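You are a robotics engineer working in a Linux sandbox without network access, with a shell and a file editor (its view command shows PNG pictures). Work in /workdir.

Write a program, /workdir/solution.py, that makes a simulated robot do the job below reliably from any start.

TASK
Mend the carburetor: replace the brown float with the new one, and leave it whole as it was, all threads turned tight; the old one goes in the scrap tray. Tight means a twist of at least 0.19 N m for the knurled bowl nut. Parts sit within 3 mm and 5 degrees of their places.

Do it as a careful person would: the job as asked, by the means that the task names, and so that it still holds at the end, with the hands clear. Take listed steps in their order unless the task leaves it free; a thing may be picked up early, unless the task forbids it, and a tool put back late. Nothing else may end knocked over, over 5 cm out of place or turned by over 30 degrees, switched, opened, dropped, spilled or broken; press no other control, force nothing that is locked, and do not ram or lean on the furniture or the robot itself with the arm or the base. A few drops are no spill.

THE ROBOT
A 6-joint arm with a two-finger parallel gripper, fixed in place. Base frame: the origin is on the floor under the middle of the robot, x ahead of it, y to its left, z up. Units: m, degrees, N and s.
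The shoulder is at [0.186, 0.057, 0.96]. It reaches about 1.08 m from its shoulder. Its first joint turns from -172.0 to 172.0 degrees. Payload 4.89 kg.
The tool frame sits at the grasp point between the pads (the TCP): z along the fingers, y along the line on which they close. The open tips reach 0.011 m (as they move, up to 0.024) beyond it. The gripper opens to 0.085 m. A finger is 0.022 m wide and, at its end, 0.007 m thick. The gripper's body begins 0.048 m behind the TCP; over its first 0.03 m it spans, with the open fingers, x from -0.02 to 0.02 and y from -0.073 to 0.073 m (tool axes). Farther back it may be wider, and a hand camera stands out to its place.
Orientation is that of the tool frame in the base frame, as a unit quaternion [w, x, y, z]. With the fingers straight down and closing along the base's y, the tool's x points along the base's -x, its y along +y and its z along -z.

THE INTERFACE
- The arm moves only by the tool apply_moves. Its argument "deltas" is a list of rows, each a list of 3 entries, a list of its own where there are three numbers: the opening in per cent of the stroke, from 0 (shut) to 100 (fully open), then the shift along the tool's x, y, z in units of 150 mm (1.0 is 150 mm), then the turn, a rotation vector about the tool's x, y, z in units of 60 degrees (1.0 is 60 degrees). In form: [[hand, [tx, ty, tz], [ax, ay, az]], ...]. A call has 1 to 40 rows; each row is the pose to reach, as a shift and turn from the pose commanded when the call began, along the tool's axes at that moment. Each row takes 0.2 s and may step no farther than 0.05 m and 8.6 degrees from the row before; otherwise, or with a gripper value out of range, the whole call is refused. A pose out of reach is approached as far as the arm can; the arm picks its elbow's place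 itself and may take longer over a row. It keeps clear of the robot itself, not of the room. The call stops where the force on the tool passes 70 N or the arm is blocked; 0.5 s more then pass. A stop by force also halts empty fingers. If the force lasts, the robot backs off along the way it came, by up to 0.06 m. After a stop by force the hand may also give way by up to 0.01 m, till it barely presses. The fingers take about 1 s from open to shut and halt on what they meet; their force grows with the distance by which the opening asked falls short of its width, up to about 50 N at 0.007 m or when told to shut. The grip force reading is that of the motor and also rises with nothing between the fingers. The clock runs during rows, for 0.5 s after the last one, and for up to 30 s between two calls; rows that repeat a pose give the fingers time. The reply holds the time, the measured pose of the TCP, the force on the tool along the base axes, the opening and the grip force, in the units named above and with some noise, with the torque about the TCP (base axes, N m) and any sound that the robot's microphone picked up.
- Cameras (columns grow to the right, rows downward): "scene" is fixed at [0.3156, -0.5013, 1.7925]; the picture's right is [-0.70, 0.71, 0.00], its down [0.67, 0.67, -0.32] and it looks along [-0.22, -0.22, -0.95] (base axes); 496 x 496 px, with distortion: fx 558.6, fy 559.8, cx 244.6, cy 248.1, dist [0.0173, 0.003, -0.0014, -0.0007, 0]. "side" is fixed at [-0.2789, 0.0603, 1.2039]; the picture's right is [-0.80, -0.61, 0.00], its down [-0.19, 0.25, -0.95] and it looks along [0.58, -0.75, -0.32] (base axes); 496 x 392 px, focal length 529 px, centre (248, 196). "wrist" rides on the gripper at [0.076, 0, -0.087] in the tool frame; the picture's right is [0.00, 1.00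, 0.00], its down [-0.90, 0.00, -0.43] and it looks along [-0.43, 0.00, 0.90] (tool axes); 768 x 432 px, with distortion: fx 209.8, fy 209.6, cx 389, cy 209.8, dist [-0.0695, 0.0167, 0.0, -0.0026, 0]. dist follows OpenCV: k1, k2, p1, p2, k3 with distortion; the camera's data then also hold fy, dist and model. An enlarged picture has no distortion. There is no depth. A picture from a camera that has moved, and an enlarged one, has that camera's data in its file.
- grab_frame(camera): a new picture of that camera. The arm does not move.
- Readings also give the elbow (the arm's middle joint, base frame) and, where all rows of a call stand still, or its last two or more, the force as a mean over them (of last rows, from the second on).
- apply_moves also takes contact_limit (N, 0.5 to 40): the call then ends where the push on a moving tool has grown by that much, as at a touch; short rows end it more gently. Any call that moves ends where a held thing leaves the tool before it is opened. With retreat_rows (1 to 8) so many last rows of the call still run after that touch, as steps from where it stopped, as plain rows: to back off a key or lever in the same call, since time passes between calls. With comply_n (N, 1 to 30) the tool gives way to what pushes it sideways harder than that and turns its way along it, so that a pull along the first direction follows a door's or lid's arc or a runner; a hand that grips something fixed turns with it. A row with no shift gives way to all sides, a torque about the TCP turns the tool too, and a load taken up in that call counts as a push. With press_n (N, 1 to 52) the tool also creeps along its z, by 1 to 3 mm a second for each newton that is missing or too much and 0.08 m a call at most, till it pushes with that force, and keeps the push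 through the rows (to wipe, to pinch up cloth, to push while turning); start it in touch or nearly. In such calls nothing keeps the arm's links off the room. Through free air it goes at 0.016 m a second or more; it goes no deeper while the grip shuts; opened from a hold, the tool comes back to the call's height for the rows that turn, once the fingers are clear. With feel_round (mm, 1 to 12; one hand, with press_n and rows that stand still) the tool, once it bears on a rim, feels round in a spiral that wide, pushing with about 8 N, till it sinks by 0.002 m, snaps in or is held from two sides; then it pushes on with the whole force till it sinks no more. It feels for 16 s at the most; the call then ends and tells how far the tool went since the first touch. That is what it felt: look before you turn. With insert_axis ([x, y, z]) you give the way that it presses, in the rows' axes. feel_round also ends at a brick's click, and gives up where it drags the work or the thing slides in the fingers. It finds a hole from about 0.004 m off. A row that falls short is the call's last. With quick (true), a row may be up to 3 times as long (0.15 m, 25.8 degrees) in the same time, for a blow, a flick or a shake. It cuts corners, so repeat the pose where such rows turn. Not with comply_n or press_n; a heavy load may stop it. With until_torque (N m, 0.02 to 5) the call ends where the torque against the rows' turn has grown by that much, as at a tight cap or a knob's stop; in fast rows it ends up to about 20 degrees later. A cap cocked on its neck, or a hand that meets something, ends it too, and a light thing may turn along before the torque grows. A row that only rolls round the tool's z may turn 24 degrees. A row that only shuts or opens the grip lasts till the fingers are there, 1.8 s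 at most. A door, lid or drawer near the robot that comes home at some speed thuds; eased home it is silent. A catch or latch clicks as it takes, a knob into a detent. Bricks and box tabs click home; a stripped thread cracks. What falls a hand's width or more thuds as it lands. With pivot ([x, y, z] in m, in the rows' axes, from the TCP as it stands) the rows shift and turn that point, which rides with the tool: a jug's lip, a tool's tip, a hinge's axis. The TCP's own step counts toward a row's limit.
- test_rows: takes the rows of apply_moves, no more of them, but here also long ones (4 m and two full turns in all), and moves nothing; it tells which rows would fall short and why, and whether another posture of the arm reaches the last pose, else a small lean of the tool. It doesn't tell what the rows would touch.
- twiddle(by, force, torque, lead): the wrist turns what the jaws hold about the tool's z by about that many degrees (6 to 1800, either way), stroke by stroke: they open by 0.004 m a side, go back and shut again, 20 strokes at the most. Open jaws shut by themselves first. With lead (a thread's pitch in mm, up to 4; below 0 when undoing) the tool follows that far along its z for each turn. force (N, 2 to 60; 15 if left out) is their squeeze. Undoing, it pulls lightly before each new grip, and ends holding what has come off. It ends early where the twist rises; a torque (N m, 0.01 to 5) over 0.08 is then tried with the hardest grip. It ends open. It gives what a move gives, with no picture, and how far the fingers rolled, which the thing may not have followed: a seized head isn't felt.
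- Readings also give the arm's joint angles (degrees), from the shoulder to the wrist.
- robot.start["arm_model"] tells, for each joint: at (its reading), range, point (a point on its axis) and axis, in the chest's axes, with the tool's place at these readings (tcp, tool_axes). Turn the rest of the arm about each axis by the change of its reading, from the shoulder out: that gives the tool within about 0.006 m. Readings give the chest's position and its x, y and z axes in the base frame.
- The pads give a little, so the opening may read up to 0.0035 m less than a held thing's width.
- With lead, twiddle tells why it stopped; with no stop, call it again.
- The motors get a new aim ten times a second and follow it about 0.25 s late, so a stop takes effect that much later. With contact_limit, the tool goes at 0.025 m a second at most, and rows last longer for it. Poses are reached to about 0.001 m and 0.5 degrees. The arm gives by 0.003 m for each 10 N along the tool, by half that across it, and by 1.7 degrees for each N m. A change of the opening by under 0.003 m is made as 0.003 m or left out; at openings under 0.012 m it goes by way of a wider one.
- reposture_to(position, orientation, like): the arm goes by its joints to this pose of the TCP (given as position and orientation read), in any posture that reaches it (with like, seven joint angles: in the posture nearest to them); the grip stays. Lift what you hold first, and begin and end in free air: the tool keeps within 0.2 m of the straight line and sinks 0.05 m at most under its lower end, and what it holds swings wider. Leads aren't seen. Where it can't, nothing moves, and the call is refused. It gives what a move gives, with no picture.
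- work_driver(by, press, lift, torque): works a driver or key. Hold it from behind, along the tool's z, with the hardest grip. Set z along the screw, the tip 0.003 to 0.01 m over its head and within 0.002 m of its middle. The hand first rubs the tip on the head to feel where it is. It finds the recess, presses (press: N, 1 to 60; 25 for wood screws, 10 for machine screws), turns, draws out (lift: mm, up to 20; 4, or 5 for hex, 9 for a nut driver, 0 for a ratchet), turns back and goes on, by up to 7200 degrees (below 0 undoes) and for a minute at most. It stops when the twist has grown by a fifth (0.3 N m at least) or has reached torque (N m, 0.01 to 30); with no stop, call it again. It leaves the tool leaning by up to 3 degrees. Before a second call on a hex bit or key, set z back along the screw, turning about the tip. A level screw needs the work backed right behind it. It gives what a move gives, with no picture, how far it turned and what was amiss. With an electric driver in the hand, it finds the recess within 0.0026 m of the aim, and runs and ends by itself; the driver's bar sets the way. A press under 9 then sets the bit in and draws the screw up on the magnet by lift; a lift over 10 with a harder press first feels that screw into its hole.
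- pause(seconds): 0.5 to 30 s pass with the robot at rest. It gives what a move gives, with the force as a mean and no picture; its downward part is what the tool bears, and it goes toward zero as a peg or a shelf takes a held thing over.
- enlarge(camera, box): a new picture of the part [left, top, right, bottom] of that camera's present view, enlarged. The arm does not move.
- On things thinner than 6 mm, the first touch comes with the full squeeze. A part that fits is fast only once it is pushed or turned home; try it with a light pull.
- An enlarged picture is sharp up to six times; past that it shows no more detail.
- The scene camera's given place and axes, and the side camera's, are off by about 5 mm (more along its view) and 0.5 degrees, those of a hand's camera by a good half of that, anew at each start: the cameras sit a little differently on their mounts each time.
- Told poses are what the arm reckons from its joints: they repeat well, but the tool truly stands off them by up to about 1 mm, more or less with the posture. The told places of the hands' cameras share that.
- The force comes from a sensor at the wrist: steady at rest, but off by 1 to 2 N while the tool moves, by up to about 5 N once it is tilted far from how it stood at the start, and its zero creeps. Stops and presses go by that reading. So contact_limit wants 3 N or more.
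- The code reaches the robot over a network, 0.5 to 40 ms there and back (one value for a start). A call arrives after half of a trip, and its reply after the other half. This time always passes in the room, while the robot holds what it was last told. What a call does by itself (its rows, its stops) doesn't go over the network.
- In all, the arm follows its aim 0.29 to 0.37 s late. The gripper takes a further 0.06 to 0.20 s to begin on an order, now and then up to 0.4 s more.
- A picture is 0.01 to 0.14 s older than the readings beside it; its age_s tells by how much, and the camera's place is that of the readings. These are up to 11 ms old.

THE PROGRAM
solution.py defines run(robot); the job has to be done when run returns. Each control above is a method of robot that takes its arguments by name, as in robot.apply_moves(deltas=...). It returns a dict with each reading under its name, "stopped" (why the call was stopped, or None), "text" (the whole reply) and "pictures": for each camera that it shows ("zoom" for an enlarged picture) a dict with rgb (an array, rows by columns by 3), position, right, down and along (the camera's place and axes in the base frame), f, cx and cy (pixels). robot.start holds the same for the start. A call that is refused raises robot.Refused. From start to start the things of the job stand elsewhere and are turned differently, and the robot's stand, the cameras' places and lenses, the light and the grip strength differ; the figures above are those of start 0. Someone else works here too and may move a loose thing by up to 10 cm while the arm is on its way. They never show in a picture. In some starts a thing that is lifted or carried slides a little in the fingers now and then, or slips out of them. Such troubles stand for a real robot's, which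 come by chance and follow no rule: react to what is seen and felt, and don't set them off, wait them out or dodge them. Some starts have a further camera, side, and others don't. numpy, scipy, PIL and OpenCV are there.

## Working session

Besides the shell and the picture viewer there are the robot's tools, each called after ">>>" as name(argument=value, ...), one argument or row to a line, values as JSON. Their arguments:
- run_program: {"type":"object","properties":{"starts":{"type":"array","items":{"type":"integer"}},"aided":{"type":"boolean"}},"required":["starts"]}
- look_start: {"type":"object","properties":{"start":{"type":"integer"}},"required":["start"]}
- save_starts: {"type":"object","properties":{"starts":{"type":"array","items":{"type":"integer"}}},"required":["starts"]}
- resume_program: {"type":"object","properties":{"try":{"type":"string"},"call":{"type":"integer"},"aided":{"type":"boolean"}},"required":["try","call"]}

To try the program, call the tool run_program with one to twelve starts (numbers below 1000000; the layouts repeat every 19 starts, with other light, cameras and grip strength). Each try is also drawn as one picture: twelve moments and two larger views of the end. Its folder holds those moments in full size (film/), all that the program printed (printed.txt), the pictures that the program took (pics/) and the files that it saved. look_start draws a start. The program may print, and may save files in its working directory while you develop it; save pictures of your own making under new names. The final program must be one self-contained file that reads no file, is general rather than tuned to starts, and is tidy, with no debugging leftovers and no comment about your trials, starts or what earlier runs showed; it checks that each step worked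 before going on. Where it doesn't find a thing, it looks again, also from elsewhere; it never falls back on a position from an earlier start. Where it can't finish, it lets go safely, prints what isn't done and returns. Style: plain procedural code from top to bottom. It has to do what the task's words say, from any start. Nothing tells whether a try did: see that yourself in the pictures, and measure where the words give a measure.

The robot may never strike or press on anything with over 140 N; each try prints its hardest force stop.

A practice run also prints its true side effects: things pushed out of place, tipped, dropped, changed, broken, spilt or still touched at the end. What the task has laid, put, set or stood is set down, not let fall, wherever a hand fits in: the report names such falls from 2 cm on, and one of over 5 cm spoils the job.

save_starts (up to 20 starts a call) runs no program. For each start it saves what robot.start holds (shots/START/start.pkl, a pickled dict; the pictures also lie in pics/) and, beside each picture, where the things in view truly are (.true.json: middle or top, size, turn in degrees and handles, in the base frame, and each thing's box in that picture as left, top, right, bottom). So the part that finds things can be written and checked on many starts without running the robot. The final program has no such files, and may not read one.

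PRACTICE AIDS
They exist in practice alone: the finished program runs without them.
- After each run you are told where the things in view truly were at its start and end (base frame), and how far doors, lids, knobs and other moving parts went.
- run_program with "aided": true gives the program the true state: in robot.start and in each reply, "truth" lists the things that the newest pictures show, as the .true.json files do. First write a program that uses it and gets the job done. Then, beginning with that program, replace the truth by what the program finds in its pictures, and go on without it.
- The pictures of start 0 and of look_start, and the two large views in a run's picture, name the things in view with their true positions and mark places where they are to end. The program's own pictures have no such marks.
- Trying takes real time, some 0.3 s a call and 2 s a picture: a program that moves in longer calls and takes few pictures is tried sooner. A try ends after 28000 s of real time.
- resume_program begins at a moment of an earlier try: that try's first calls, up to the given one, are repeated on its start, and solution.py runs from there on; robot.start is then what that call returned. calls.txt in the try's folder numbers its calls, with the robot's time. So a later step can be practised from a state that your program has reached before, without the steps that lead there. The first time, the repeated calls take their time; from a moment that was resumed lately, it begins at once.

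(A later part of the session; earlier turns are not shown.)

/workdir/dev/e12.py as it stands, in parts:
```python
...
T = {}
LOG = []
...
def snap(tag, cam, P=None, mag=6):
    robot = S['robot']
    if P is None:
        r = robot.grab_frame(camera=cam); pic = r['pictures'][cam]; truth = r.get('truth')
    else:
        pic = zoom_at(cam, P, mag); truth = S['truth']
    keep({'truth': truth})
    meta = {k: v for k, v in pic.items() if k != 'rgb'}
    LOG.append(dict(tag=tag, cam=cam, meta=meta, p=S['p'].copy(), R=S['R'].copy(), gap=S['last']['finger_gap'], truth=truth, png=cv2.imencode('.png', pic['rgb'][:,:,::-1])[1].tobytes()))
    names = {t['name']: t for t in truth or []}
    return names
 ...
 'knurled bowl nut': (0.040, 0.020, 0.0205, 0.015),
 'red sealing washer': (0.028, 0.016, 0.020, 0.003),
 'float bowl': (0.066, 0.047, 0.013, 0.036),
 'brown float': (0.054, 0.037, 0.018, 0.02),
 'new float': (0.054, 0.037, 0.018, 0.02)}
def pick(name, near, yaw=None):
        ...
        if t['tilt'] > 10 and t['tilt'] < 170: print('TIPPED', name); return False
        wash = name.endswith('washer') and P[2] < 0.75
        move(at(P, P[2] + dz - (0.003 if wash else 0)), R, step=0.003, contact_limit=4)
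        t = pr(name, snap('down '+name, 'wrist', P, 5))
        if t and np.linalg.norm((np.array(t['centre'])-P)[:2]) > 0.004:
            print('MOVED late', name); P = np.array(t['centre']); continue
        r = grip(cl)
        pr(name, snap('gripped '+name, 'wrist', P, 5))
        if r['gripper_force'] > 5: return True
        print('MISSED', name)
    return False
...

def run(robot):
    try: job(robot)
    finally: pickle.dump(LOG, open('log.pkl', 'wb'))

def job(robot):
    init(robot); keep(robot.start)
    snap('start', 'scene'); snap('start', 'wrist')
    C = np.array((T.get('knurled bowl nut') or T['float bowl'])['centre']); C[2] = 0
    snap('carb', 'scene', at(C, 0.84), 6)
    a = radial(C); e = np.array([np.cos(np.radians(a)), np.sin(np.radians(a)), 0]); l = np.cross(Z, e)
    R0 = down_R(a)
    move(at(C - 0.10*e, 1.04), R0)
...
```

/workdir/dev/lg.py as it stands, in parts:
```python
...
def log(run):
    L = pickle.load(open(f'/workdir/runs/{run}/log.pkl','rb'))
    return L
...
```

View /tmp/m1.png

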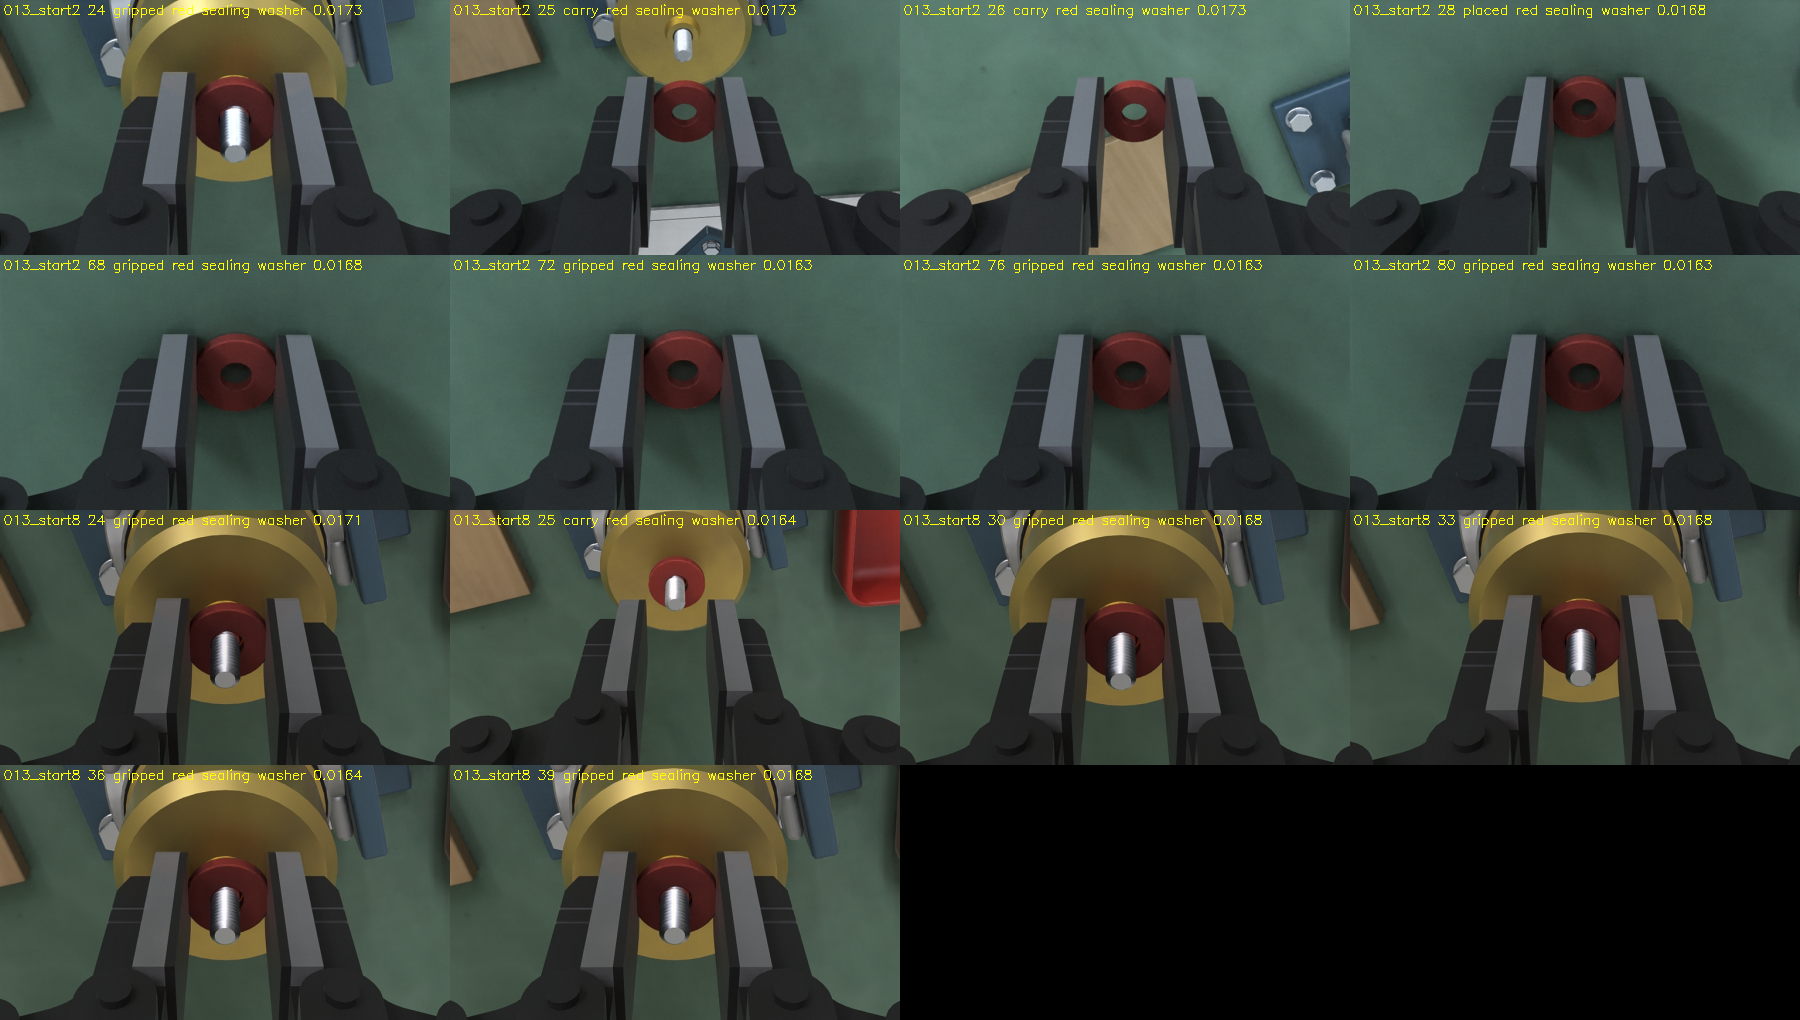

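```bash
cd /workdir; sed -i "s/(0.028, 0.016, 0.020, 0.003)/(0.028, 0.0135, 0.020, 0.003)/; s/(0.054, 0.037, 0.018, 0.02)/(0.054, 0.036, 0.018, 0.02)/" dev/e12.py
python - <<'EOF'
s=open('/workdir/dev/e12.py').read()
s=s.replace("""def run(robot):
    try: job(robot)
    finally: pickle.dump(LOG, open('log.pkl', 'wb'))
""","""def run(robot):
    import io, contextlib
    buf = io.StringIO()
    try:
        with contextlib.redirect_stdout(buf): job(robot)
    finally:
        pickle.dump(LOG, open('log.pkl', 'wb')); open('out.txt', 'w').write(buf.getvalue())
        for l in buf.getvalue().split('\\n'):
            if l[:4].isupper() and l[:4].isalpha() or l.startswith('NOT'): print(l[:90])
""")
open('/workdir/dev/e12.py','w').write(s)
EOF
cat dev/base.py dev/e12.py > solution.py
```

```text
(no output)
```

>>> run_program(
  starts=[8,9,10,11,12,13,15,16,17,18,6,7],
  aided=true,
)

```text
start 8: the program ran to its end; ended at 610 s after 199 calls; force stops 0; side effects: none; picture: runs/014_start8/film.png
truly, at the start (base frame, m): new float middle [0.754, -0.194, 0.75], turned 155.0 degrees; float bowl middle [0.875, -0.22, 0.826], turned -90.0 degrees; knurled bowl nut middle [0.875, -0.22, 0.854], turned -90.0 degrees; scrap tray top [0.916, -0.079, 0.744], turned -99.0 degrees; tall flange nut middle [0.831, 0.161, 0.754], turned -90.0 degrees; tall flange nut middle [0.831, 0.217, 0.754], turned -90.0 degrees
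truly, at the end (base frame, m): new float middle [0.875, -0.22, 0.822], turned 155.0 degrees; float bowl middle [0.876, -0.22, 0.826], turned -90.0 degrees; red sealing washer middle [0.875, -0.22, 0.845], turned -84.0 degrees; knurled bowl nut middle [0.875, -0.22, 0.854], turned -113.0 degrees; brown float middle [0.915, -0.079, 0.754], turned -80.0 degrees; scrap tray top [0.916, -0.079, 0.744], turned -99.0 degrees; scrap tray middle [0.916, -0.079, 0.755], turned -99.0 degrees; carburetor parts board middle [0.865, -0.415, 0.752], turned -90.0 degrees; tall flange nut middle [0.831, 0.161, 0.754], turned -90.0 degrees; bearing cup middle [0.897, 0.161, 0.761], turned -90.0 degrees
DONE

start 9: the program ran to its end; ended at 624 s after 199 calls; force stops 0; side effects: none; picture: runs/014_start9/film.png
truly, at the start (base frame, m): new float middle [0.791, 0.064, 0.75], turned -23.0 degrees; float bowl middle [0.825, -0.07, 0.826], turned -90.0 degrees; knurled bowl nut middle [0.825, -0.07, 0.854], turned -90.0 degrees; scrap tray top [0.825, 0.19, 0.744], turned -90.0 degrees; blue-topped workpiece middle [0.39, -0.325, 0.75], turned 180.0 degrees
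truly, at the end (base frame, m): new float middle [0.826, -0.07, 0.822], turned -33.0 degrees; float bowl middle [0.826, -0.07, 0.826], turned -89.0 degrees; red sealing washer middle [0.825, -0.07, 0.845], turned -90.0 degrees; knurled bowl nut middle [0.825, -0.07, 0.854], turned -113.0 degrees; brown float middle [0.825, 0.19, 0.754], turned -71.0 degrees; scrap tray top [0.825, 0.19, 0.744], turned -90.0 degrees; carburetor parts board middle [0.815, -0.265, 0.752], turned -90.0 degrees; scrap tray middle [0.825, 0.19, 0.755], turned -90.0 degrees; tall flange nut middle [0.781, 0.311, 0.754], turned -90.0 degrees
DONE

start 10: the program crashed; ended at 351 s after 135 calls; force stops 0; side effects: cb bowl is still touched; picture: runs/014_start10/film.png
truly, at the start (base frame, m): new float middle [0.7, 0.0, 0.75], turned -46.0 degrees; float bowl middle [0.875, -0.12, 0.826], turned -90.0 degrees; knurled bowl nut middle [0.875, -0.12, 0.854], turned -90.0 degrees; scrap tray top [0.875, 0.14, 0.744], turned -90.0 degrees
truly, at the end (base frame, m): new float middle [0.875, -0.12, 0.822], turned -54.0 degrees; float bowl middle [0.725, -0.24, 0.897], turned -99.0 degrees; red sealing washer middle [0.736, -0.17, 0.741], turned -92.0 degrees; knurled bowl nut middle [0.746, -0.1, 0.747], turned -83.0 degrees; brown float middle [0.875, 0.14, 0.754], turned -71.0 degrees; scrap tray top [0.875, 0.14, 0.744], turned -90.0 degrees; carburetor parts board middle [0.865, -0.315, 0.752], turned -90.0 degrees; blue-topped workpiece middle [0.44, -0.375, 0.75], turned 180.0 degrees; short parallel middle [0.465, -0.47, 0.748], turned 180.0 degrees; short parallel middle [0.415, -0.47, 0.748], turned 180.0 degrees; carburetor leaflet middle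 [1.153, -0.184, 0.873], turned -104.0 degrees; scrap tray middle [0.875, 0.14, 0.755], turned -90.0 degrees; strap clamp middle [0.443, -0.545, 0.745], turned 180.0 degrees
solution.py:196: RuntimeWarning: invalid value encountered in arccos
  lean = np.degrees(np.arccos(-S['cR'][2,2]))
  r = _umath_linalg.det(a, signature=signature)
DROPPED late knurled bowl nut
Traceback (most recent call last):
  File "solution.py", line 227, in run
    with contextlib.redirect_stdout(buf): job(robot)
                                          ~~~^^^^^^^
  File "solution.py", line 270, in job
    if not shift(BOWL, at(spots[2], 0.758), C, 0.826): return
           ~~~~~^^^^^^^^^^^^^^^^^^^^^^^^^^^^^^^^^^^^^
  File "solution.py", line 198, in shift
    t = carry(name, dst, R)
  File "solution.py", line 184, in carry
    r = move(p, RR, step=0.02)
  File "solution.py", line 44, in move
    rows = rows_to(p, R, g, step, astep, hold)
  File "solution.py", line 35, in rows_to
    rv = Rot.from_matrix(S['cR'].T @ R).as_rotvec(degrees=True)
         ~~~~~~~~~~~~~~~^^^^^^^^^^^^^^^
  File "scipy/spatial/transform/_rotation.pyx", line 1159, in scipy.spatial.transform._rotation.Rotation.from_matrix
numpy.linalg.LinAlgError: SVD did not converge

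start 11: the program crashed; ended at 370 s after 137 calls; force stops 0; side effects: cb bowl is still touched; picture: runs/014_start11/film.png
truly, at the start (base frame, m): new float middle [0.934, 0.009, 0.75], turned 177.0 degrees; float bowl middle [0.875, -0.12, 0.826], turned -90.0 degrees; knurled bowl nut middle [0.875, -0.12, 0.854], turned -90.0 degrees; scrap tray top [0.875, 0.14, 0.744], turned -90.0 degrees; blue-topped workpiece middle [0.44, -0.375, 0.75], turned 180.0 degrees; short parallel middle [0.465, -0.47, 0.748], turned 180.0 degrees; short parallel middle [0.415, -0.47, 0.748], turned 180.0 degrees; strap clamp middle [0.443, -0.545, 0.745], turned 180.0 degrees; strap clamp middle [0.443, -0.593, 0.745], turned 180.0 degrees
truly, at the end (base frame, m): new float middle [0.875, -0.119, 0.822], turned 168.0 degrees; float bowl middle [0.756, -0.031, 0.897], turned -84.0 degrees; red sealing washer middle [0.736, -0.17, 0.741], turned -96.0 degrees; knurled bowl nut middle [0.746, -0.101, 0.747], turned -85.0 degrees; brown float middle [0.875, 0.14, 0.754], turned -71.0 degrees; scrap tray top [0.875, 0.14, 0.744], turned -90.0 degrees; scrap tray middle [0.875, 0.14, 0.755], turned -90.0 degrees; tall flange nut middle [0.831, 0.261, 0.754], turned -90.0 degrees; carburetor parts board middle [0.865, -0.315, 0.752], turned -90.0 degrees; bearing cup middle [0.897, 0.261, 0.761], turned -90.0 degrees; tall flange nut middle [0.831, 0.317, 0.754], turned -90.0 degrees; bearing cup middle [0.897, 0.317, 0.761], turned -90.0 degrees; joint parts board middle [0.865, 0.345, 0.747], turned -90.0 degrees; tall flange nut middle [0.831, 0.373, 0.754], turned -90.0 degrees
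solution.py:196: RuntimeWarning: invalid value encountered in arccos
  lean = np.degrees(np.arccos(-S['cR'][2,2]))
  r = _umath_linalg.det(a, signature=signature)
Traceback (most recent call last):
  File "solution.py", line 227, in run
    with contextlib.redirect_stdout(buf): job(robot)
                                          ~~~^^^^^^^
  File "solution.py", line 270, in job
    if not shift(BOWL, at(spots[2], 0.758), C, 0.826): return
           ~~~~~^^^^^^^^^^^^^^^^^^^^^^^^^^^^^^^^^^^^^
  File "solution.py", line 198, in shift
    t = carry(name, dst, R)
  File "solution.py", line 184, in carry
    r = move(p, RR, step=0.02)
  File "solution.py", line 44, in move
    rows = rows_to(p, R, g, step, astep, hold)
  File "solution.py", line 35, in rows_to
    rv = Rot.from_matrix(S['cR'].T @ R).as_rotvec(degrees=True)
         ~~~~~~~~~~~~~~~^^^^^^^^^^^^^^^
  File "scipy/spatial/transform/_rotation.pyx", line 1159, in scipy.spatial.transform._rotation.Rotation.from_matrix
numpy.linalg.LinAlgError: SVD did not converge

start 12: the program crashed; ended at 389 s after 156 calls; force stops 0; side effects: cb washer is still touched; picture: runs/014_start12/film.png
truly, at the start (base frame, m): new float middle [0.797, 0.079, 0.75], turned 134.0 degrees; float bowl middle [0.775, -0.07, 0.826], turned -90.0 degrees; knurled bowl nut middle [0.775, -0.07, 0.854], turned -90.0 degrees; scrap tray top [0.775, 0.19, 0.744], turned -90.0 degrees; blue-topped workpiece middle [0.34, -0.325, 0.75], turned 180.0 degrees
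truly, at the end (base frame, m): new float middle [0.775, -0.07, 0.822], turned 123.0 degrees; float bowl middle [0.776, -0.07, 0.826], turned -90.0 degrees; red sealing washer middle [0.639, -0.128, 0.887], turned -97.0 degrees; knurled bowl nut middle [0.646, -0.057, 0.747], turned -89.0 degrees; brown float middle [0.775, 0.19, 0.754], turned -69.0 degrees; scrap tray top [0.775, 0.19, 0.744], turned -90.0 degrees; carburetor parts board middle [0.765, -0.265, 0.752], turned -90.0 degrees; carburetor leaflet middle [1.016, -0.095, 0.873], turned -85.0 degrees; scrap tray middle [0.775, 0.19, 0.755], turned -90.0 degrees; short parallel middle [0.365, -0.42, 0.748], turned 180.0 degrees
solution.py:196: RuntimeWarning: invalid value encountered in arccos
  lean = np.degrees(np.arccos(-S['cR'][2,2]))
  r = _umath_linalg.det(a, signature=signature)
Traceback (most recent call last):
  File "solution.py", line 227, in run
    with contextlib.redirect_stdout(buf): job(robot)
                                          ~~~^^^^^^^
  File "solution.py", line 271, in job
    if not shift(WASH, at(spots[1], 0.7415), C, 0.8455): return
           ~~~~~^^^^^^^^^^^^^^^^^^^^^^^^^^^^^^^^^^^^^^^
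  File "solution.py", line 198, in shift
    t = carry(name, dst, R)
  File "solution.py", line 184, in carry
    r = move(p, RR, step=0.02)
  File "solution.py", line 44, in move
    rows = rows_to(p, R, g, step, astep, hold)
  File "solution.py", line 35, in rows_to
    rv = Rot.from_matrix(S['cR'].T @ R).as_rotvec(degrees=True)
         ~~~~~~~~~~~~~~~^^^^^^^^^^^^^^^
  File "scipy/spatial/transform/_rotation.pyx", line 1159, in scipy.spatial.transform._rotation.Rotation.from_matrix
numpy.linalg.LinAlgError: SVD did not converge

start 13: the program ran to its end; ended at 629 s after 205 calls; force stops 0; side effects: none; picture: runs/014_start13/film.png
truly, at the start (base frame, m): new float middle [0.703, 0.015, 0.75], turned -138.0 degrees; float bowl middle [0.825, -0.17, 0.826], turned -90.0 degrees; knurled bowl nut middle [0.825, -0.17, 0.854], turned -90.0 degrees; scrap tray top [0.825, 0.09, 0.744], turned -90.0 degrees
truly, at the end (base frame, m): new float middle [0.825, -0.171, 0.822], turned -152.0 degrees; float bowl middle [0.825, -0.169, 0.826], turned -90.0 degrees; red sealing washer middle [0.825, -0.169, 0.845], turned -82.0 degrees; knurled bowl nut middle [0.825, -0.17, 0.854], turned -109.0 degrees; brown float middle [0.824, 0.091, 0.754], turned -70.0 degrees; scrap tray top [0.825, 0.09, 0.744], turned -90.0 degrees; carburetor parts board middle [0.815, -0.365, 0.752], turned -90.0 degrees; scrap tray middle [0.825, 0.09, 0.755], turned -90.0 degrees; tall flange nut middle [0.781, 0.211, 0.754], turned -90.0 degrees; carburetor leaflet middle [1.117, -0.281, 0.873], turned -93.0 degrees; bearing cup middle [0.847, 0.211, 0.761], turned -90.0 degrees
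NOT SEATED
NOT SEATED
DONE

start 15: the program ran to its end; ended at 278 s after 85 calls; force stops 0; side effects: none; picture: runs/014_start15/film.png
truly, at the start (base frame, m): new float middle [0.698, -0.113, 0.75], turned 98.0 degrees; float bowl middle [0.825, -0.17, 0.826], turned -90.0 degrees; knurled bowl nut middle [0.825, -0.17, 0.854], turned -90.0 degrees; scrap tray top [0.762, 0.022, 0.744], turned 65.0 degrees; blue-topped workpiece middle [0.39, -0.425, 0.75], turned 180.0 degrees; short parallel middle [0.365, -0.52, 0.748], turned 180.0 degrees; short parallel middle [0.415, -0.52, 0.748], turned 180.0 degrees; strap clamp middle [0.393, -0.595, 0.745], turned 180.0 degrees; strap clamp middle [0.393, -0.643, 0.745], turned 180.0 degrees; tall step block middle [0.355, -0.695, 0.762], turned 180.0 degrees; tall step block middle [0.435, -0.695, 0.762], turned 180.0 degrees
truly, at the end (base frame, m): new float middle [0.698, -0.113, 0.75], turned 98.0 degrees; float bowl middle [0.825, -0.17, 0.826], turned -90.0 degrees; red sealing washer middle [0.825, -0.17, 0.845], turned -83.0 degrees; knurled bowl nut middle [0.683, -0.21, 0.747], turned -94.0 degrees; scrap tray top [0.762, 0.022, 0.744], turned 65.0 degrees; carburetor parts board middle [0.815, -0.365, 0.752], turned -90.0 degrees; scrap tray middle [0.762, 0.022, 0.755], turned 65.0 degrees; carburetor leaflet middle [1.132, -0.225, 0.873], turned -72.0 degrees; bearing cup middle [0.847, 0.211, 0.761], turned -90.0 degrees; tall flange nut middle [0.781, 0.211, 0.754], turned -90.0 degrees
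DROPPED red sealing washer chest axes: [[1.0, 0.0, 0.0], [0.0, 1.0, 0.0], [0.0, 0.0, 1.0]]
MISSED red sealing washer
MISSED red sealing washer
MISSED red sealing washer
MISSED red sealing washer

start 16: the program crashed; ended at 340 s after 123 calls; force stops 0; side effects: cb float is still touched; picture: runs/014_start16/film.png
truly, at the start (base frame, m): new float middle [0.716, -0.087, 0.75], turned 142.0 degrees; float bowl middle [0.825, -0.17, 0.826], turned -90.0 degrees; knurled bowl nut middle [0.825, -0.17, 0.854], turned -90.0 degrees; scrap tray top [0.825, 0.09, 0.744], turned -90.0 degrees; tall flange nut middle [0.781, 0.211, 0.754], turned -90.0 degrees
truly, at the end (base frame, m): new float middle [0.653, -0.033, 0.892], turned 144.0 degrees; float bowl middle [0.729, -0.006, 0.758], turned -78.0 degrees; red sealing washer middle [0.669, -0.278, 0.741], turned -97.0 degrees; knurled bowl nut middle [0.683, -0.209, 0.747], turned -94.0 degrees; brown float middle [0.825, 0.09, 0.754], turned -70.0 degrees; scrap tray top [0.825, 0.09, 0.744], turned -90.0 degrees; scrap tray middle [0.825, 0.09, 0.755], turned -90.0 degrees; tall flange nut middle [0.781, 0.211, 0.754], turned -90.0 degrees; bearing cup middle [0.847, 0.211, 0.761], turned -90.0 degrees; tall flange nut middle [0.781, 0.267, 0.754], turned -90.0 degrees; bearing cup middle [0.847, 0.267, 0.761], turned -90.0 degrees; joint parts board middle [0.815, 0.295, 0.747], turned -90.0 degrees; carburetor parts board middle [0.815, -0.365, 0.752], turned -90.0 degrees; tall flange nut middle [0.781, 0.323, 0.754], turned -90.0 degrees; bearing cup middle [0.847, 0.323, 0.761], turned -90.0 degrees
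solution.py:196: RuntimeWarning: invalid value encountered in arccos
  lean = np.degrees(np.arccos(-S['cR'][2,2]))
  r = _umath_linalg.det(a, signature=signature)
MOVED new float [ 0.716 -0.087  0.75 ] [ 0.654 -0.034  0.75 ]
Traceback (most recent call last):
  File "solution.py", line 227, in run
    with contextlib.redirect_stdout(buf): job(robot)
                                          ~~~^^^^^^^
  File "solution.py", line 269, in job
    if not shift(NEW, F, C, 0.822): return
           ~~~~~^^^^^^^^^^^^^^^^^^
  File "solution.py", line 198, in shift
    t = carry(name, dst, R)
  File "solution.py", line 184, in carry
    r = move(p, RR, step=0.02)
  File "solution.py", line 44, in move
    rows = rows_to(p, R, g, step, astep, hold)
  File "solution.py", line 35, in rows_to
    rv = Rot.from_matrix(S['cR'].T @ R).as_rotvec(degrees=True)
         ~~~~~~~~~~~~~~~^^^^^^^^^^^^^^^
  File "scipy/spatial/transform/_rotation.pyx", line 1159, in scipy.spatial.transform._rotation.Rotation.from_matrix
numpy.linalg.LinAlgError: SVD did not converge

start 17: the program crashed; ended at 344 s after 135 calls; force stops 0; side effects: cb bowl is still touched; picture: runs/014_start17/film.png
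truly, at the start (base frame, m): new float middle [0.835, 0.029, 0.75], turned 64.0 degrees; float bowl middle [0.875, -0.12, 0.826], turned -90.0 degrees; knurled bowl nut middle [0.875, -0.12, 0.854], turned -90.0 degrees; scrap tray top [0.875, 0.14, 0.744], turned -90.0 degrees
truly, at the end (base frame, m): new float middle [0.875, -0.12, 0.822], turned 54.0 degrees; float bowl middle [0.757, -0.033, 0.897], turned -84.0 degrees; red sealing washer middle [0.736, -0.171, 0.741], turned -96.0 degrees; knurled bowl nut middle [0.746, -0.102, 0.747], turned -84.0 degrees; brown float middle [0.874, 0.14, 0.754], turned -72.0 degrees; scrap tray top [0.875, 0.14, 0.744], turned -90.0 degrees; scrap tray middle [0.875, 0.14, 0.755], turned -90.0 degrees; tall flange nut middle [0.831, 0.261, 0.754], turned -90.0 degrees; carburetor parts board middle [0.865, -0.315, 0.752], turned -90.0 degrees; bearing cup middle [0.897, 0.261, 0.761], turned -90.0 degrees; tall flange nut middle [0.831, 0.317, 0.754], turned -90.0 degrees; carburetor leaflet middle [1.141, -0.134, 0.873], turned -74.0 degrees; bearing cup middle [0.897, 0.317, 0.761], turned -90.0 degrees; joint parts board middle [0.865, 0.345, 0.747], turned -90.0 degrees; tall flange nut middle [0.831, 0.373, 0.754], turned -90.0 degrees
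solution.py:196: RuntimeWarning: invalid value encountered in arccos
  lean = np.degrees(np.arccos(-S['cR'][2,2]))
  r = _umath_linalg.det(a, signature=signature)
Traceback (most recent call last):
  File "solution.py", line 227, in run
    with contextlib.redirect_stdout(buf): job(robot)
                                          ~~~^^^^^^^
  File "solution.py", line 270, in job
    if not shift(BOWL, at(spots[2], 0.758), C, 0.826): return
           ~~~~~^^^^^^^^^^^^^^^^^^^^^^^^^^^^^^^^^^^^^
  File "solution.py", line 198, in shift
    t = carry(name, dst, R)
  File "solution.py", line 184, in carry
    r = move(p, RR, step=0.02)
  File "solution.py", line 44, in move
    rows = rows_to(p, R, g, step, astep, hold)
  File "solution.py", line 35, in rows_to
    rv = Rot.from_matrix(S['cR'].T @ R).as_rotvec(degrees=True)
         ~~~~~~~~~~~~~~~^^^^^^^^^^^^^^^
  File "scipy/spatial/transform/_rotation.pyx", line 1159, in scipy.spatial.transform._rotation.Rotation.from_matrix
numpy.linalg.LinAlgError: SVD did not converge

start 18: the program ran to its end; ended at 626 s after 205 calls; force stops 0; side effects: none; picture: runs/014_start18/film.png
truly, at the start (base frame, m): new float middle [0.861, 0.04, 0.75], turned 153.0 degrees; float bowl middle [0.875, -0.07, 0.826], turned -90.0 degrees; knurled bowl nut middle [0.875, -0.07, 0.854], turned -90.0 degrees; scrap tray top [0.758, 0.082, 0.744], turned -97.0 degrees; blue-topped workpiece middle [0.44, -0.325, 0.75], turned 180.0 degrees; short parallel middle [0.465, -0.42, 0.748], turned 180.0 degrees; short parallel middle [0.415, -0.42, 0.748], turned 180.0 degrees; strap clamp middle [0.443, -0.495, 0.745], turned 180.0 degrees; strap clamp middle [0.443, -0.543, 0.745], turned 180.0 degrees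; tall step block middle [0.485, -0.595, 0.762], turned 180.0 degrees; tall step block middle [0.405, -0.595, 0.762], turned 180.0 degrees; carburetor parts board middle [0.865, -0.265, 0.752], turned -90.0 degrees
truly, at the end (base frame, m): new float middle [0.876, -0.07, 0.822], turned 146.0 degrees; float bowl middle [0.876, -0.07, 0.826], turned -90.0 degrees; red sealing washer middle [0.875, -0.07, 0.845], turned -90.0 degrees; knurled bowl nut middle [0.875, -0.07, 0.854], turned -109.0 degrees; brown float middle [0.759, 0.082, 0.754], turned -78.0 degrees; scrap tray top [0.758, 0.082, 0.744], turned -97.0 degrees; scrap tray middle [0.758, 0.082, 0.755], turned -97.0 degrees; carburetor parts board middle [0.865, -0.265, 0.752], turned -90.0 degrees; tall flange nut middle [0.831, 0.311, 0.754], turned -90.0 degrees
NOT SEATED
NOT SEATED
DONE

start 6: the program crashed; ended at 7 s after 22 calls; force stops 0; side effects: none; picture: runs/014_start6/film.png
truly, at the start (base frame, m): new float middle [0.09, -0.857, 0.75], turned 98.0 degrees; float bowl middle [-0.02, -0.825, 0.826], turned -180.0 degrees; knurled bowl nut middle [-0.02, -0.825, 0.854], turned -180.0 degrees; scrap tray top [0.24, -0.825, 0.744], turned 180.0 degrees
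truly, at the end (base frame, m): new float middle [0.09, -0.857, 0.75], turned 98.0 degrees; float bowl middle [-0.02, -0.825, 0.826], turned -180.0 degrees; knurled bowl nut middle [-0.02, -0.825, 0.854], turned -180.0 degrees; scrap tray top [0.24, -0.825, 0.744], turned 180.0 degrees
Traceback (most recent call last):
  File "solution.py", line 227, in run
    with contextlib.redirect_stdout(buf): job(robot)
                                          ~~~^^^^^^^
  File "solution.py", line 255, in job
    if not pick(NUT, at(C, 0.8545)): return
           ~~~~^^^^^^^^^^^^^^^^^^^^
  File "solution.py", line 173, in pick
    move(at(P, P[2] + dz - (0.003 if wash else 0)), R, step=0.003, contact_limit=4)
    ~~~~^^^^^^^^^^^^^^^^^^^^^^^^^^^^^^^^^^^^^^^^^^^^^^^^^^^^^^^^^^^^^^^^^^^^^^^^^^^
  File "solution.py", line 45, in move
    r = S['robot'].apply_moves(deltas=rows, **kw)
Refused: the rows must be a list of 1 to 40 entries

start 7: the program crashed; ended at 270 s after 64 calls; force stops 0; side effects: none; picture: runs/014_start7/film.png
truly, at the start (base frame, m): new float middle [0.105, -0.64, 0.75], turned 63.0 degrees; float bowl middle [-0.02, -0.775, 0.826], turned 180.0 degrees; knurled bowl nut middle [-0.02, -0.775, 0.854], turned 180.0 degrees; scrap tray top [0.109, -0.82, 0.744], turned -179.0 degrees; carburetor parts board middle [-0.215, -0.765, 0.752], turned 180.0 degrees; carburetor leaflet middle [-0.132, -1.068, 0.873], turned 172.0 degrees; scrap tray middle [0.109, -0.82, 0.755], turned -179.0 degrees
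truly, at the end (base frame, m): new float middle [0.105, -0.64, 0.75], turned 63.0 degrees; float bowl middle [-0.02, -0.775, 0.826], turned 180.0 degrees; red sealing washer middle [0.144, -0.55, 0.741], turned -165.0 degrees; knurled bowl nut middle [0.074, -0.543, 0.747], turned -172.0 degrees; scrap tray top [0.109, -0.82, 0.744], turned -179.0 degrees; scrap tray middle [0.109, -0.82, 0.755], turned -179.0 degrees; tall flange nut middle [0.361, -0.731, 0.754], turned 180.0 degrees; bearing cup middle [0.361, -0.797, 0.761], turned 180.0 degrees; tall flange nut middle [0.417, -0.731, 0.754], turned 180.0 degrees; bearing cup middle [0.417, -0.797, 0.761], turned 180.0 degrees; joint parts board middle [0.445, -0.765, 0.747], turned 180.0 degrees; tall flange nut middle [0.473, -0.731, 0.754], turned 180.0 degrees; bearing cup middle [0.473, -0.797, 0.761], turned 180.0 degrees; carburetor parts board middle [-0.215, -0.765, 0.752], turned 180.0 degrees; tall flange nut middle [0.529, -0.731, 0.754], turned 180.0 degrees
Traceback (most recent call last):
  File "solution.py", line 227, in run
    with contextlib.redirect_stdout(buf): job(robot)
                                          ~~~^^^^^^^
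  File "solution.py", line 265, in job
    if not shift(BOWL, at(C, 0.826), spots[2], 0.758): return
                                     ~~~~~^^^
IndexError: list index out of range
```

```bash
cd /workdir; f() { sed -E 's/orientation.*wrist_force/F/; s/joint angles: [^;]*//; s/mean force: [^;]*; //; s/moment: [^;]*; //; s/clock: //; s/position: //; s/finger_gap/gap/; s/gripper_force/gf/; s/; the commanded pose.*//' | cut -c1-170; }; grep -B9 -A14 -m1 DROPPED runs/014_start15/out.txt | f; echo; grep -B12 -A5 -m1 DROPPED runs/014_start10/out.txt | f; echo; head -8 runs/014_start6/out.txt | cut -c1-420; python dev/lg.py 4 450 '(gripped|carry|placed) red' 014_start15
```

```text
move | 249.9; [0.6827, -0.2099, 0.9106]; F: [-0.2, 0.3, -0.4]; gap: 0.0277; gf: 0.1; 
move | 251.3; [0.8245, -0.1697, 0.9102]; F: [0.6, 0.9, -0.9]; gap: 0.0277; gf: 0.0; 
     >> red sealing washer ([0.825, -0.17, 0.845], 0, -90.0)  rel [-0.7 -0.  65.2]
move | 254.9; [0.8249, -0.1701, 0.8652]; F: [0.4, 0.1, 0.0]; gap: 0.0277; gf: 0.1; 
     >> red sealing washer ([0.825, -0.17, 0.845], 0, -90.0)  rel [-0.   0.2 20.2]
grip | 256.4; [0.8249, -0.1702, 0.8654]; F: [0.1, 0.2, 0.3]; gap: 0.0176; gf: 18.6; 
     >> red sealing washer ([0.825, -0.17, 0.846], 0, -90.0)  rel [-0.   0.3 19.4]
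move | 257.6; [0.8247, -0.1702, 0.9099]; F: [-0.5, -0.2, -0.3]; gap: 0.0176; gf: 0.1; 
     >> red sealing washer ([0.825, -0.17, 0.89], 0, -89.0)  rel [-0.2  0.3 19.9]
DROPPED red sealing washer chest axes: [[1.0, 0.0, 0.0], [0.0, 1.0, 0.0], [0.0, 0.0, 1.0]]
     >> red sealing washer ([0.825, -0.17, 0.89], 0, -89.0)  rel [-0.2  0.3 19.9]
     >> red sealing washer ([0.825, -0.17, 0.89], 0, -89.0)  rel [-0.2  0.3 19.9]
move | 262.4; [0.8247, -0.1702, 0.9098]; F: [-0.5, 0.0, -0.5]; gap: 0.0284; gf: 0.0; 
move | 263.2; [0.8247, -0.1702, 0.9098]; F: [-0.4, -0.1, -0.2]; gap: 0.0284; gf: 0.0; 
     >> red sealing washer ([0.825, -0.17, 0.845], 0, -83.0)  rel [-0.1  0.4 64.8]
move | 264.1; [0.8247, -0.1702, 0.9098]; F: [-0.5, -0.2, -0.2]; gap: 0.0284; gf: 0.0; 
     >> red sealing washer ([0.825, -0.17, 0.845], 0, -83.0)  rel [-0.1  0.4 64.8]
grip | 265.6; [0.8247, -0.1702, 0.9098]; F: [-0.4, -0.2, -0.2]; gap: 0.0137; gf: 0.0; 
     >> red sealing washer ([0.825, -0.17, 0.845], 0, -83.0)  rel [-0.1  0.4 64.8]
MISSED red sealing washer
move | 266.6; [0.8247, -0.1702, 0.9098]; F: [-0.4, -0.2, -0.1]; gap: 0.0284; gf: 0.0; 
move | 267.4; [0.8247, -0.1702, 0.9098]; F: [-0.4, -0.1, -0.1]; gap: 0.0284; gf: 0.0; 
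     >> red sealing washer ([0.825, -0.17, 0.845], 0, -83.0)  rel [-0.1  0.4 64.8]
move | 268.3; [0.8247, -0.1702, 0.9098]; F: [-0.4, -0.1, -0.2]; gap: 0.0284; gf: 0.0; 

move | 159.7; [0.8748, -0.12, 0.88]; F: [-0.2, -0.2, 0.6]; gap: 0.0405; gf: 0.0; 
twiddle | 226.0; [0.8758, -0.1203, 0.8869]; F: [0.3, 0.5, 0.4]; gap: 0.024; gf: 40.9; ; fingers rolled: -720.0; strokes: 6; stopped: it has come off its thread and is sti
     >> knurled bowl nut ([0.875, -0.12, 0.865], 0, -84.0)  rel [ 0.8  0.5 21.9]
move | 227.1; [0.8754, -0.12, 0.9105]; F: [0.3, 0.6, 0.2]; gap: 0.024; gf: 21.2; 
     >> knurled bowl nut ([0.875, -0.12, 0.889], 0, -84.0)  rel [ 0.3  0.2 21.5]
move | 229.2; [0.7465, -0.1007, 0.9099]; F: [0.5, 0.4, 1.0]; gap: 0.024; gf: 20.8; 
     >> knurled bowl nut ([0.746, -0.1, 0.889], 1, -84.0)  rel [ 0.9  0.6 20.9]
move | 231.0; [0.7459, -0.1014, 0.794]; F: [0.1, 0.6, 1.1]; gap: 0.0201; gf: 0.0; ; stopped in row 6: the held thing left the tool
     >> knurled bowl nut ([0.746, -0.1, 0.747], 0, -83.0)  rel [ 0.9  1.4 47. ]
move | 231.9; [0.7459, -0.1014, 0.7939]; F: [-0.1, 0.8, 1.0]; gap: 0.0201; gf: 0.0; 
move | 233.9; [0.7461, -0.1012, 0.7796]; F: [-0.1, 0.1, 1.6]; gap: 0.0201; gf: 0.5; ; stopped in row 8: the force on the tool changed by as much as was asked
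     >> knurled bowl nut ([0.746, -0.1, 0.748], 1, -83.0)  rel [ 0.8  1.2 31.6]
DROPPED late knurled bowl nut
grip | 235.4; [0.746, -0.1012, 0.7796]; F: [-0.2, 0.4, 0.8]; gap: 0.0399; gf: 0.1; 
move | 236.3; [0.7457, -0.1013, 0.8098]; F: [0.1, 0.4, 0.8]; gap: 0.0399; gf: 0.2; 
     >> knurled bowl nut ([0.746, -0.1, 0.747], 0, -83.0)  rel [ 1.   1.5 62.8]
move | 237.6; [0.7457, -0.1012, 0.9098]; F: [0.3, 0.4, 0.6]; gap: 0.0279; gf: 0.0; 
move | 239.0; [0.8739, -0.1203, 0.9094]; F: [-0.2, 0.5, 0.6]; gap: 0.0279; gf: 0.0; 

move | clock: 1.0; position: [-0.3834, -0.6671, 1.1419]; orientation: [-0.001, 0.032, 0.999, -0.001]; wrist_force: [0.5, 0.2, 0.0]; moment: [-0.04, 0.08, -0.02]; finger_gap: 0.0853; gripper_force: 0.0; joint angles: [-133.2, 50.7, 0.0, 16.0, 66.9, 90.0, -129.6]; out of reach, approached as far as the arm can: row 1 (row 1: the arm would meet the robot's body; short by 0.018 m and 4.0 degrees) 
move | clock: 1.9; position: [-0.3837, -0.6672, 1.1417]; orientation: [-0.001, 0.032, 0.999, -0.002]; wrist_force: [0.5, 0.1, -0.2]; moment: [-0.03, 0.07, -0.02]; finger_gap: 0.0853; gripper_force: 0.0; joint angles: [-133.3, 50.6, 0.0, 16.2, 67.1, 90.0, -129.6]; out of reach, approached as far as the arm can: row 1 (row 1: the arm would meet the robot's body; short by 0.037 m and 8.0 degrees) 
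move | clock: 2.8; position: [-0.3837, -0.6672, 1.1417]; orientation: [-0.001, 0.032, 0.999, -0.002]; wrist_force: [0.4, 0.5, 0.1]; moment: [-0.09, 0.06, -0.02]; finger_gap: 0.0853; gripper_force: 0.1; joint angles: [-133.3, 50.6, 0.0, 16.2, 67.0, 90.0, -129.6]; out of reach, approached as far as the arm can: row 1 (row 1: the arm would meet the robot's body; short by 0.022 m and 8.0 degrees) 
move | clock: 3.7; position: [-0.3837, -0.6672, 1.1417]; orientation: [-0.001, 0.032, 0.999, -0.002]; wrist_force: [0.4, 0.3, -0.1]; moment: [-0.05, 0.07, -0.02]; finger_gap: 0.0853; gripper_force: 0.0; joint angles: [-133.3, 50.6, 0.0, 16.2, 67.0, 90.0, -129.6]; out of reach, approached as far as the arm can: row 1 (row 1: the arm would meet the robot's body; short by 0.038 m and 2.0 degrees) 
move | clock: 4.6; position: [-0.3837, -0.6672, 1.1417]; orientation: [-0.001, 0.032, 0.999, -0.002]; wrist_force: [0.3, 0.4, -0.3]; moment: [-0.07, 0.06, -0.02]; finger_gap: 0.0853; gripper_force: 0.1; joint angles: [-133.3, 50.6, 0.0, 16.2, 67.0, 90.0, -129.6]; out of reach, approached as far as the arm can: row 1 (row 1: the arm would meet the robot's body; short by 0.038 m and 8.0 degrees) 
[-0.02  -0.825  0.   ] [array([ 0.0622, -0.7024,  0.    ]), array([ 0.1319, -0.7091,  0.    ]), array([ 0.069 , -0.6327,  0.    ]), array([ 0.1386, -0.6394,  0.    ])]
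move | clock: 6.1; position: [-0.3837, -0.6672, 1.1417]; orientation: [-0.001, 0.032, 0.999, -0.002]; wrist_force: [0.2, 0.3, 0.0]; mean force: [0.32, 0.33, 0.02]; moment: [-0.06, 0.03, -0.02]; finger_gap: 0.0401; gripper_force: 0.1; joint angles: [-133.3, 50.6, 0.0, 16.2, 67.0, 90.0, -129.6] 
move | clock: 6.9; position: [-0.3837, -0.6672, 1.1417]; orientation: [-0.001, 0.032, 0.999, -0.002]; wrist_force: [0.0, 0.1, 0.0]; moment: [-0.04, 0.01, -0.02]; finger_gap: 0.0401; gripper_force: 0.0; joint angles: [-133.3, 50.6, 0.0, 16.2, 67.0, 90.0, -129.6]; out of reach, approached as far as the arm can: row 1 (row 1: the arm would meet the robot's body; short by 0.038 m and 8.0 degrees) 
6
```

View /tmp/m1.png

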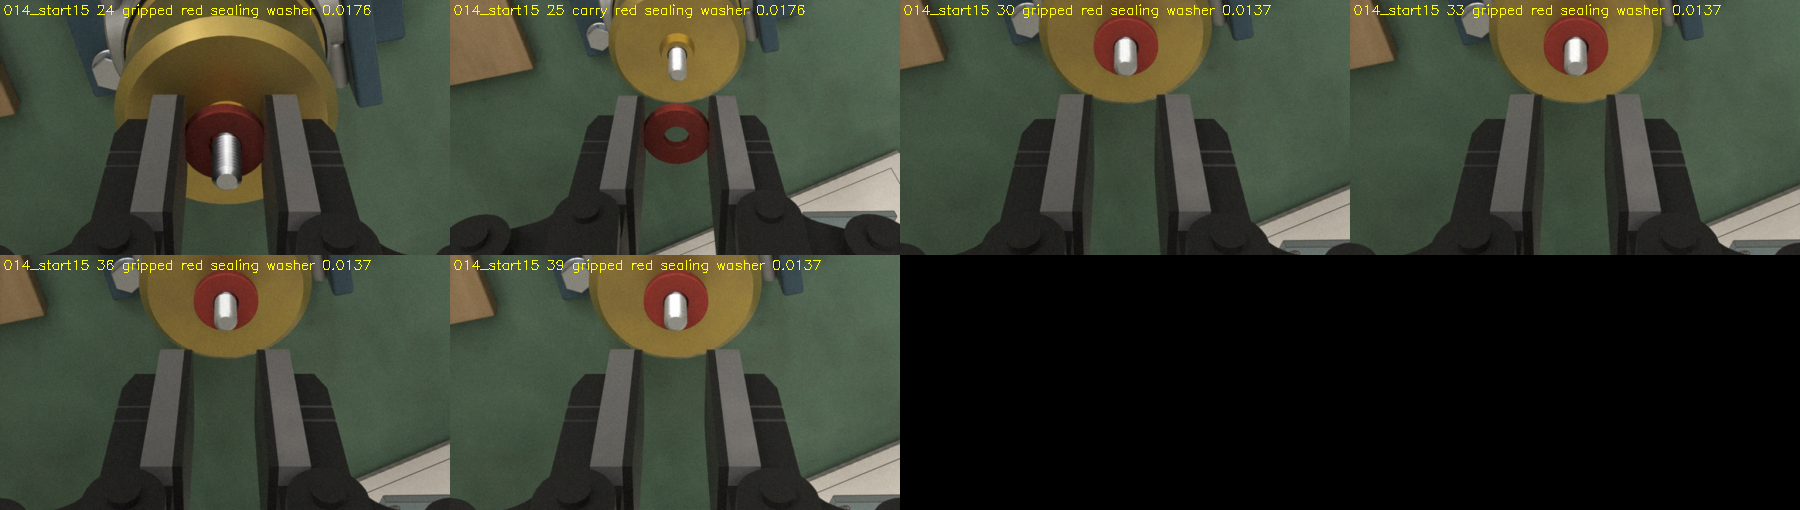

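```bash
cd /workdir; cat > dev/slides.py <<'EOF'
import sys, glob; sys.path.insert(0,'dev')
from lg import *
for d in sorted(glob.glob('runs/01[34]_*')):
    run=d.split('/')[1]; seq=[]; out=[]
    for e in log(run):
        w=e['tag'].split(' ',1)
        if w[0] in('gripped','carry','low','placed') :
            t={t['name']:t for t in e['truth'] or []}.get(w[1])
            if not t: continue
            rel=e['R'].T@(np.array(t['centre'])-e['p'])*1000
            if w[0]=='gripped': seq=[]
            if seq and seq[-1][0]==w[1] and (np.linalg.norm(rel-seq[-1][1])>1.7 or abs(t['tilt']-seq[-1][2])>1.5): out.append(f"{w[1]} {w[0]} {(rel-seq[-1][1]).round(1)} tilt {t['tilt']}")
            seq.append((w[1],rel,t['tilt']))
    print(run,out)
EOF
python dev/slides.py; grep -B4 -A3 'NOT SEATED' runs/014_start13/out.txt runs/014_start18/out.txt -h | sed -E 's/orientation.*wrist_force/F/; s/joint angles: [^;]*//; s/mean force: [^;]*; //; s/moment: [^;]*; //; s/clock: //; s/position: //; s/finger_gap/gap/; s/gripper_force/gf/; s/; stopped.*//' | cut -c1-170
```

```text
013_start2 []
013_start4 ['float bowl carry [0.3 0.2 3.8] tilt 0']
013_start5 ['knurled bowl nut carry [-0.7 -0.4  1.6] tilt 0']
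013_start8 ['red sealing washer carry [ 0.2 -0.  28.3] tilt 0']
014_start10 ['knurled bowl nut low [-0.   0.9 26.1] tilt 0', 'knurled bowl nut placed [ -0.1  -0.2 -15.4] tilt 1', 'float bowl carry [-0.4 -0.1  4.2] tilt 0']
014_start11 []
014_start12 ['knurled bowl nut carry [-0.3 -0.1  3. ] tilt 0']
014_start13 ['knurled bowl nut carry [-1.7 -1.8  2.4] tilt 0', 'knurled bowl nut carry [2.  1.6 0.1] tilt 0']
014_start15 ['knurled bowl nut carry [-0.8  0.1  1.6] tilt 0']
014_start16 ['knurled bowl nut carry [-0.4 -1.4  2.1] tilt 0']
014_start17 []
014_start18 ['knurled bowl nut carry [ 0.6 -0.2  2.9] tilt 0']
014_start6 []
014_start7 []
014_start8 ['knurled bowl nut carry [-0.5 -0.5  1.8] tilt 0']
014_start9 ['knurled bowl nut carry [0.3 0.1 1.8] tilt 0']
     >> float bowl ([0.825, -0.169, 0.897], 0, -90.0)  rel [-0.2  1.7 12.9]
move | 377.0; [0.8248, -0.1718, 0.9094]; F: [0.5, 0.1, -0.8]; gap: 0.0507; gf: 17.3; 
move | 382.4; [0.8247, -0.1716, 0.845]; F: [0.0, 0.4, -0.6]; gap: 0.0507; gf: 17.2; 
     >> float bowl ([0.826, -0.171, 0.832], 0, -90.0)  rel [-1.1  0.9 13. ]
NOT SEATED
move | 383.3; [0.8249, -0.172, 0.8465]; F: [-2.3, 1.3, -0.6]; gap: 0.0507; gf: 17.0; 
move | 384.4; [0.8248, -0.1718, 0.8453]; F: [0.1, 0.2, -0.8]; gap: 0.0507; gf: 16.7; 
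     >> float bowl ([0.826, -0.171, 0.832], 0, -90.0)  rel [-1.   1.1 13.3]
NOT SEATED
move | 385.4; [0.8243, -0.1704, 0.8472]; F: [0.1, 0.3, -0.8]; gap: 0.0507; gf: 16.5; 
move | 386.9; [0.8244, -0.1706, 0.8393]; F: [0.7, 0.3, 0.2]; gap: 0.0507; gf: 17.3; 
     >> float bowl ([0.825, -0.169, 0.826], 0, -90.0)  rel [-0.2  1.7 13.3]
--
     >> new float ([0.876, -0.07, 0.892], 0, 146.0)  rel [-0.5  0.1 17.8]
move | 344.8; [0.8754, -0.0702, 0.91]; F: [-0.2, 1.0, -0.1]; gap: 0.04; gf: 18.4; 
move | 349.0; [0.8749, -0.07, 0.8627]; F: [-0.4, 0.6, 0.3]; gap: 0.04; gf: 18.5; 
     >> new float ([0.876, -0.07, 0.845], 0, 146.0)  rel [-1.1  0.1 17.7]
NOT SEATED
move | 349.9; [0.8759, -0.0701, 0.8647]; F: [-0.6, 0.8, 0.1]; gap: 0.04; gf: 18.3; 
move | 350.9; [0.8753, -0.0703, 0.864]; F: [-1.6, 1.5, 1.0]; gap: 0.04; gf: 18.3; 
     >> new float ([0.876, -0.07, 0.846], 0, 146.0)  rel [-0.7  0.4 18. ]
NOT SEATED
move | 351.8; [0.8751, -0.0689, 0.8662]; F: [-0.5, 0.3, 0.0]; gap: 0.04; gf: 18.4; 
move | 354.6; [0.8748, -0.0698, 0.84]; F: [0.6, 0.9, 0.5]; gap: 0.04; gf: 18.4; 
     >> new float ([0.876, -0.07, 0.822], 0, 146.0)  rel [-1.2 -0.1 18. ]
```

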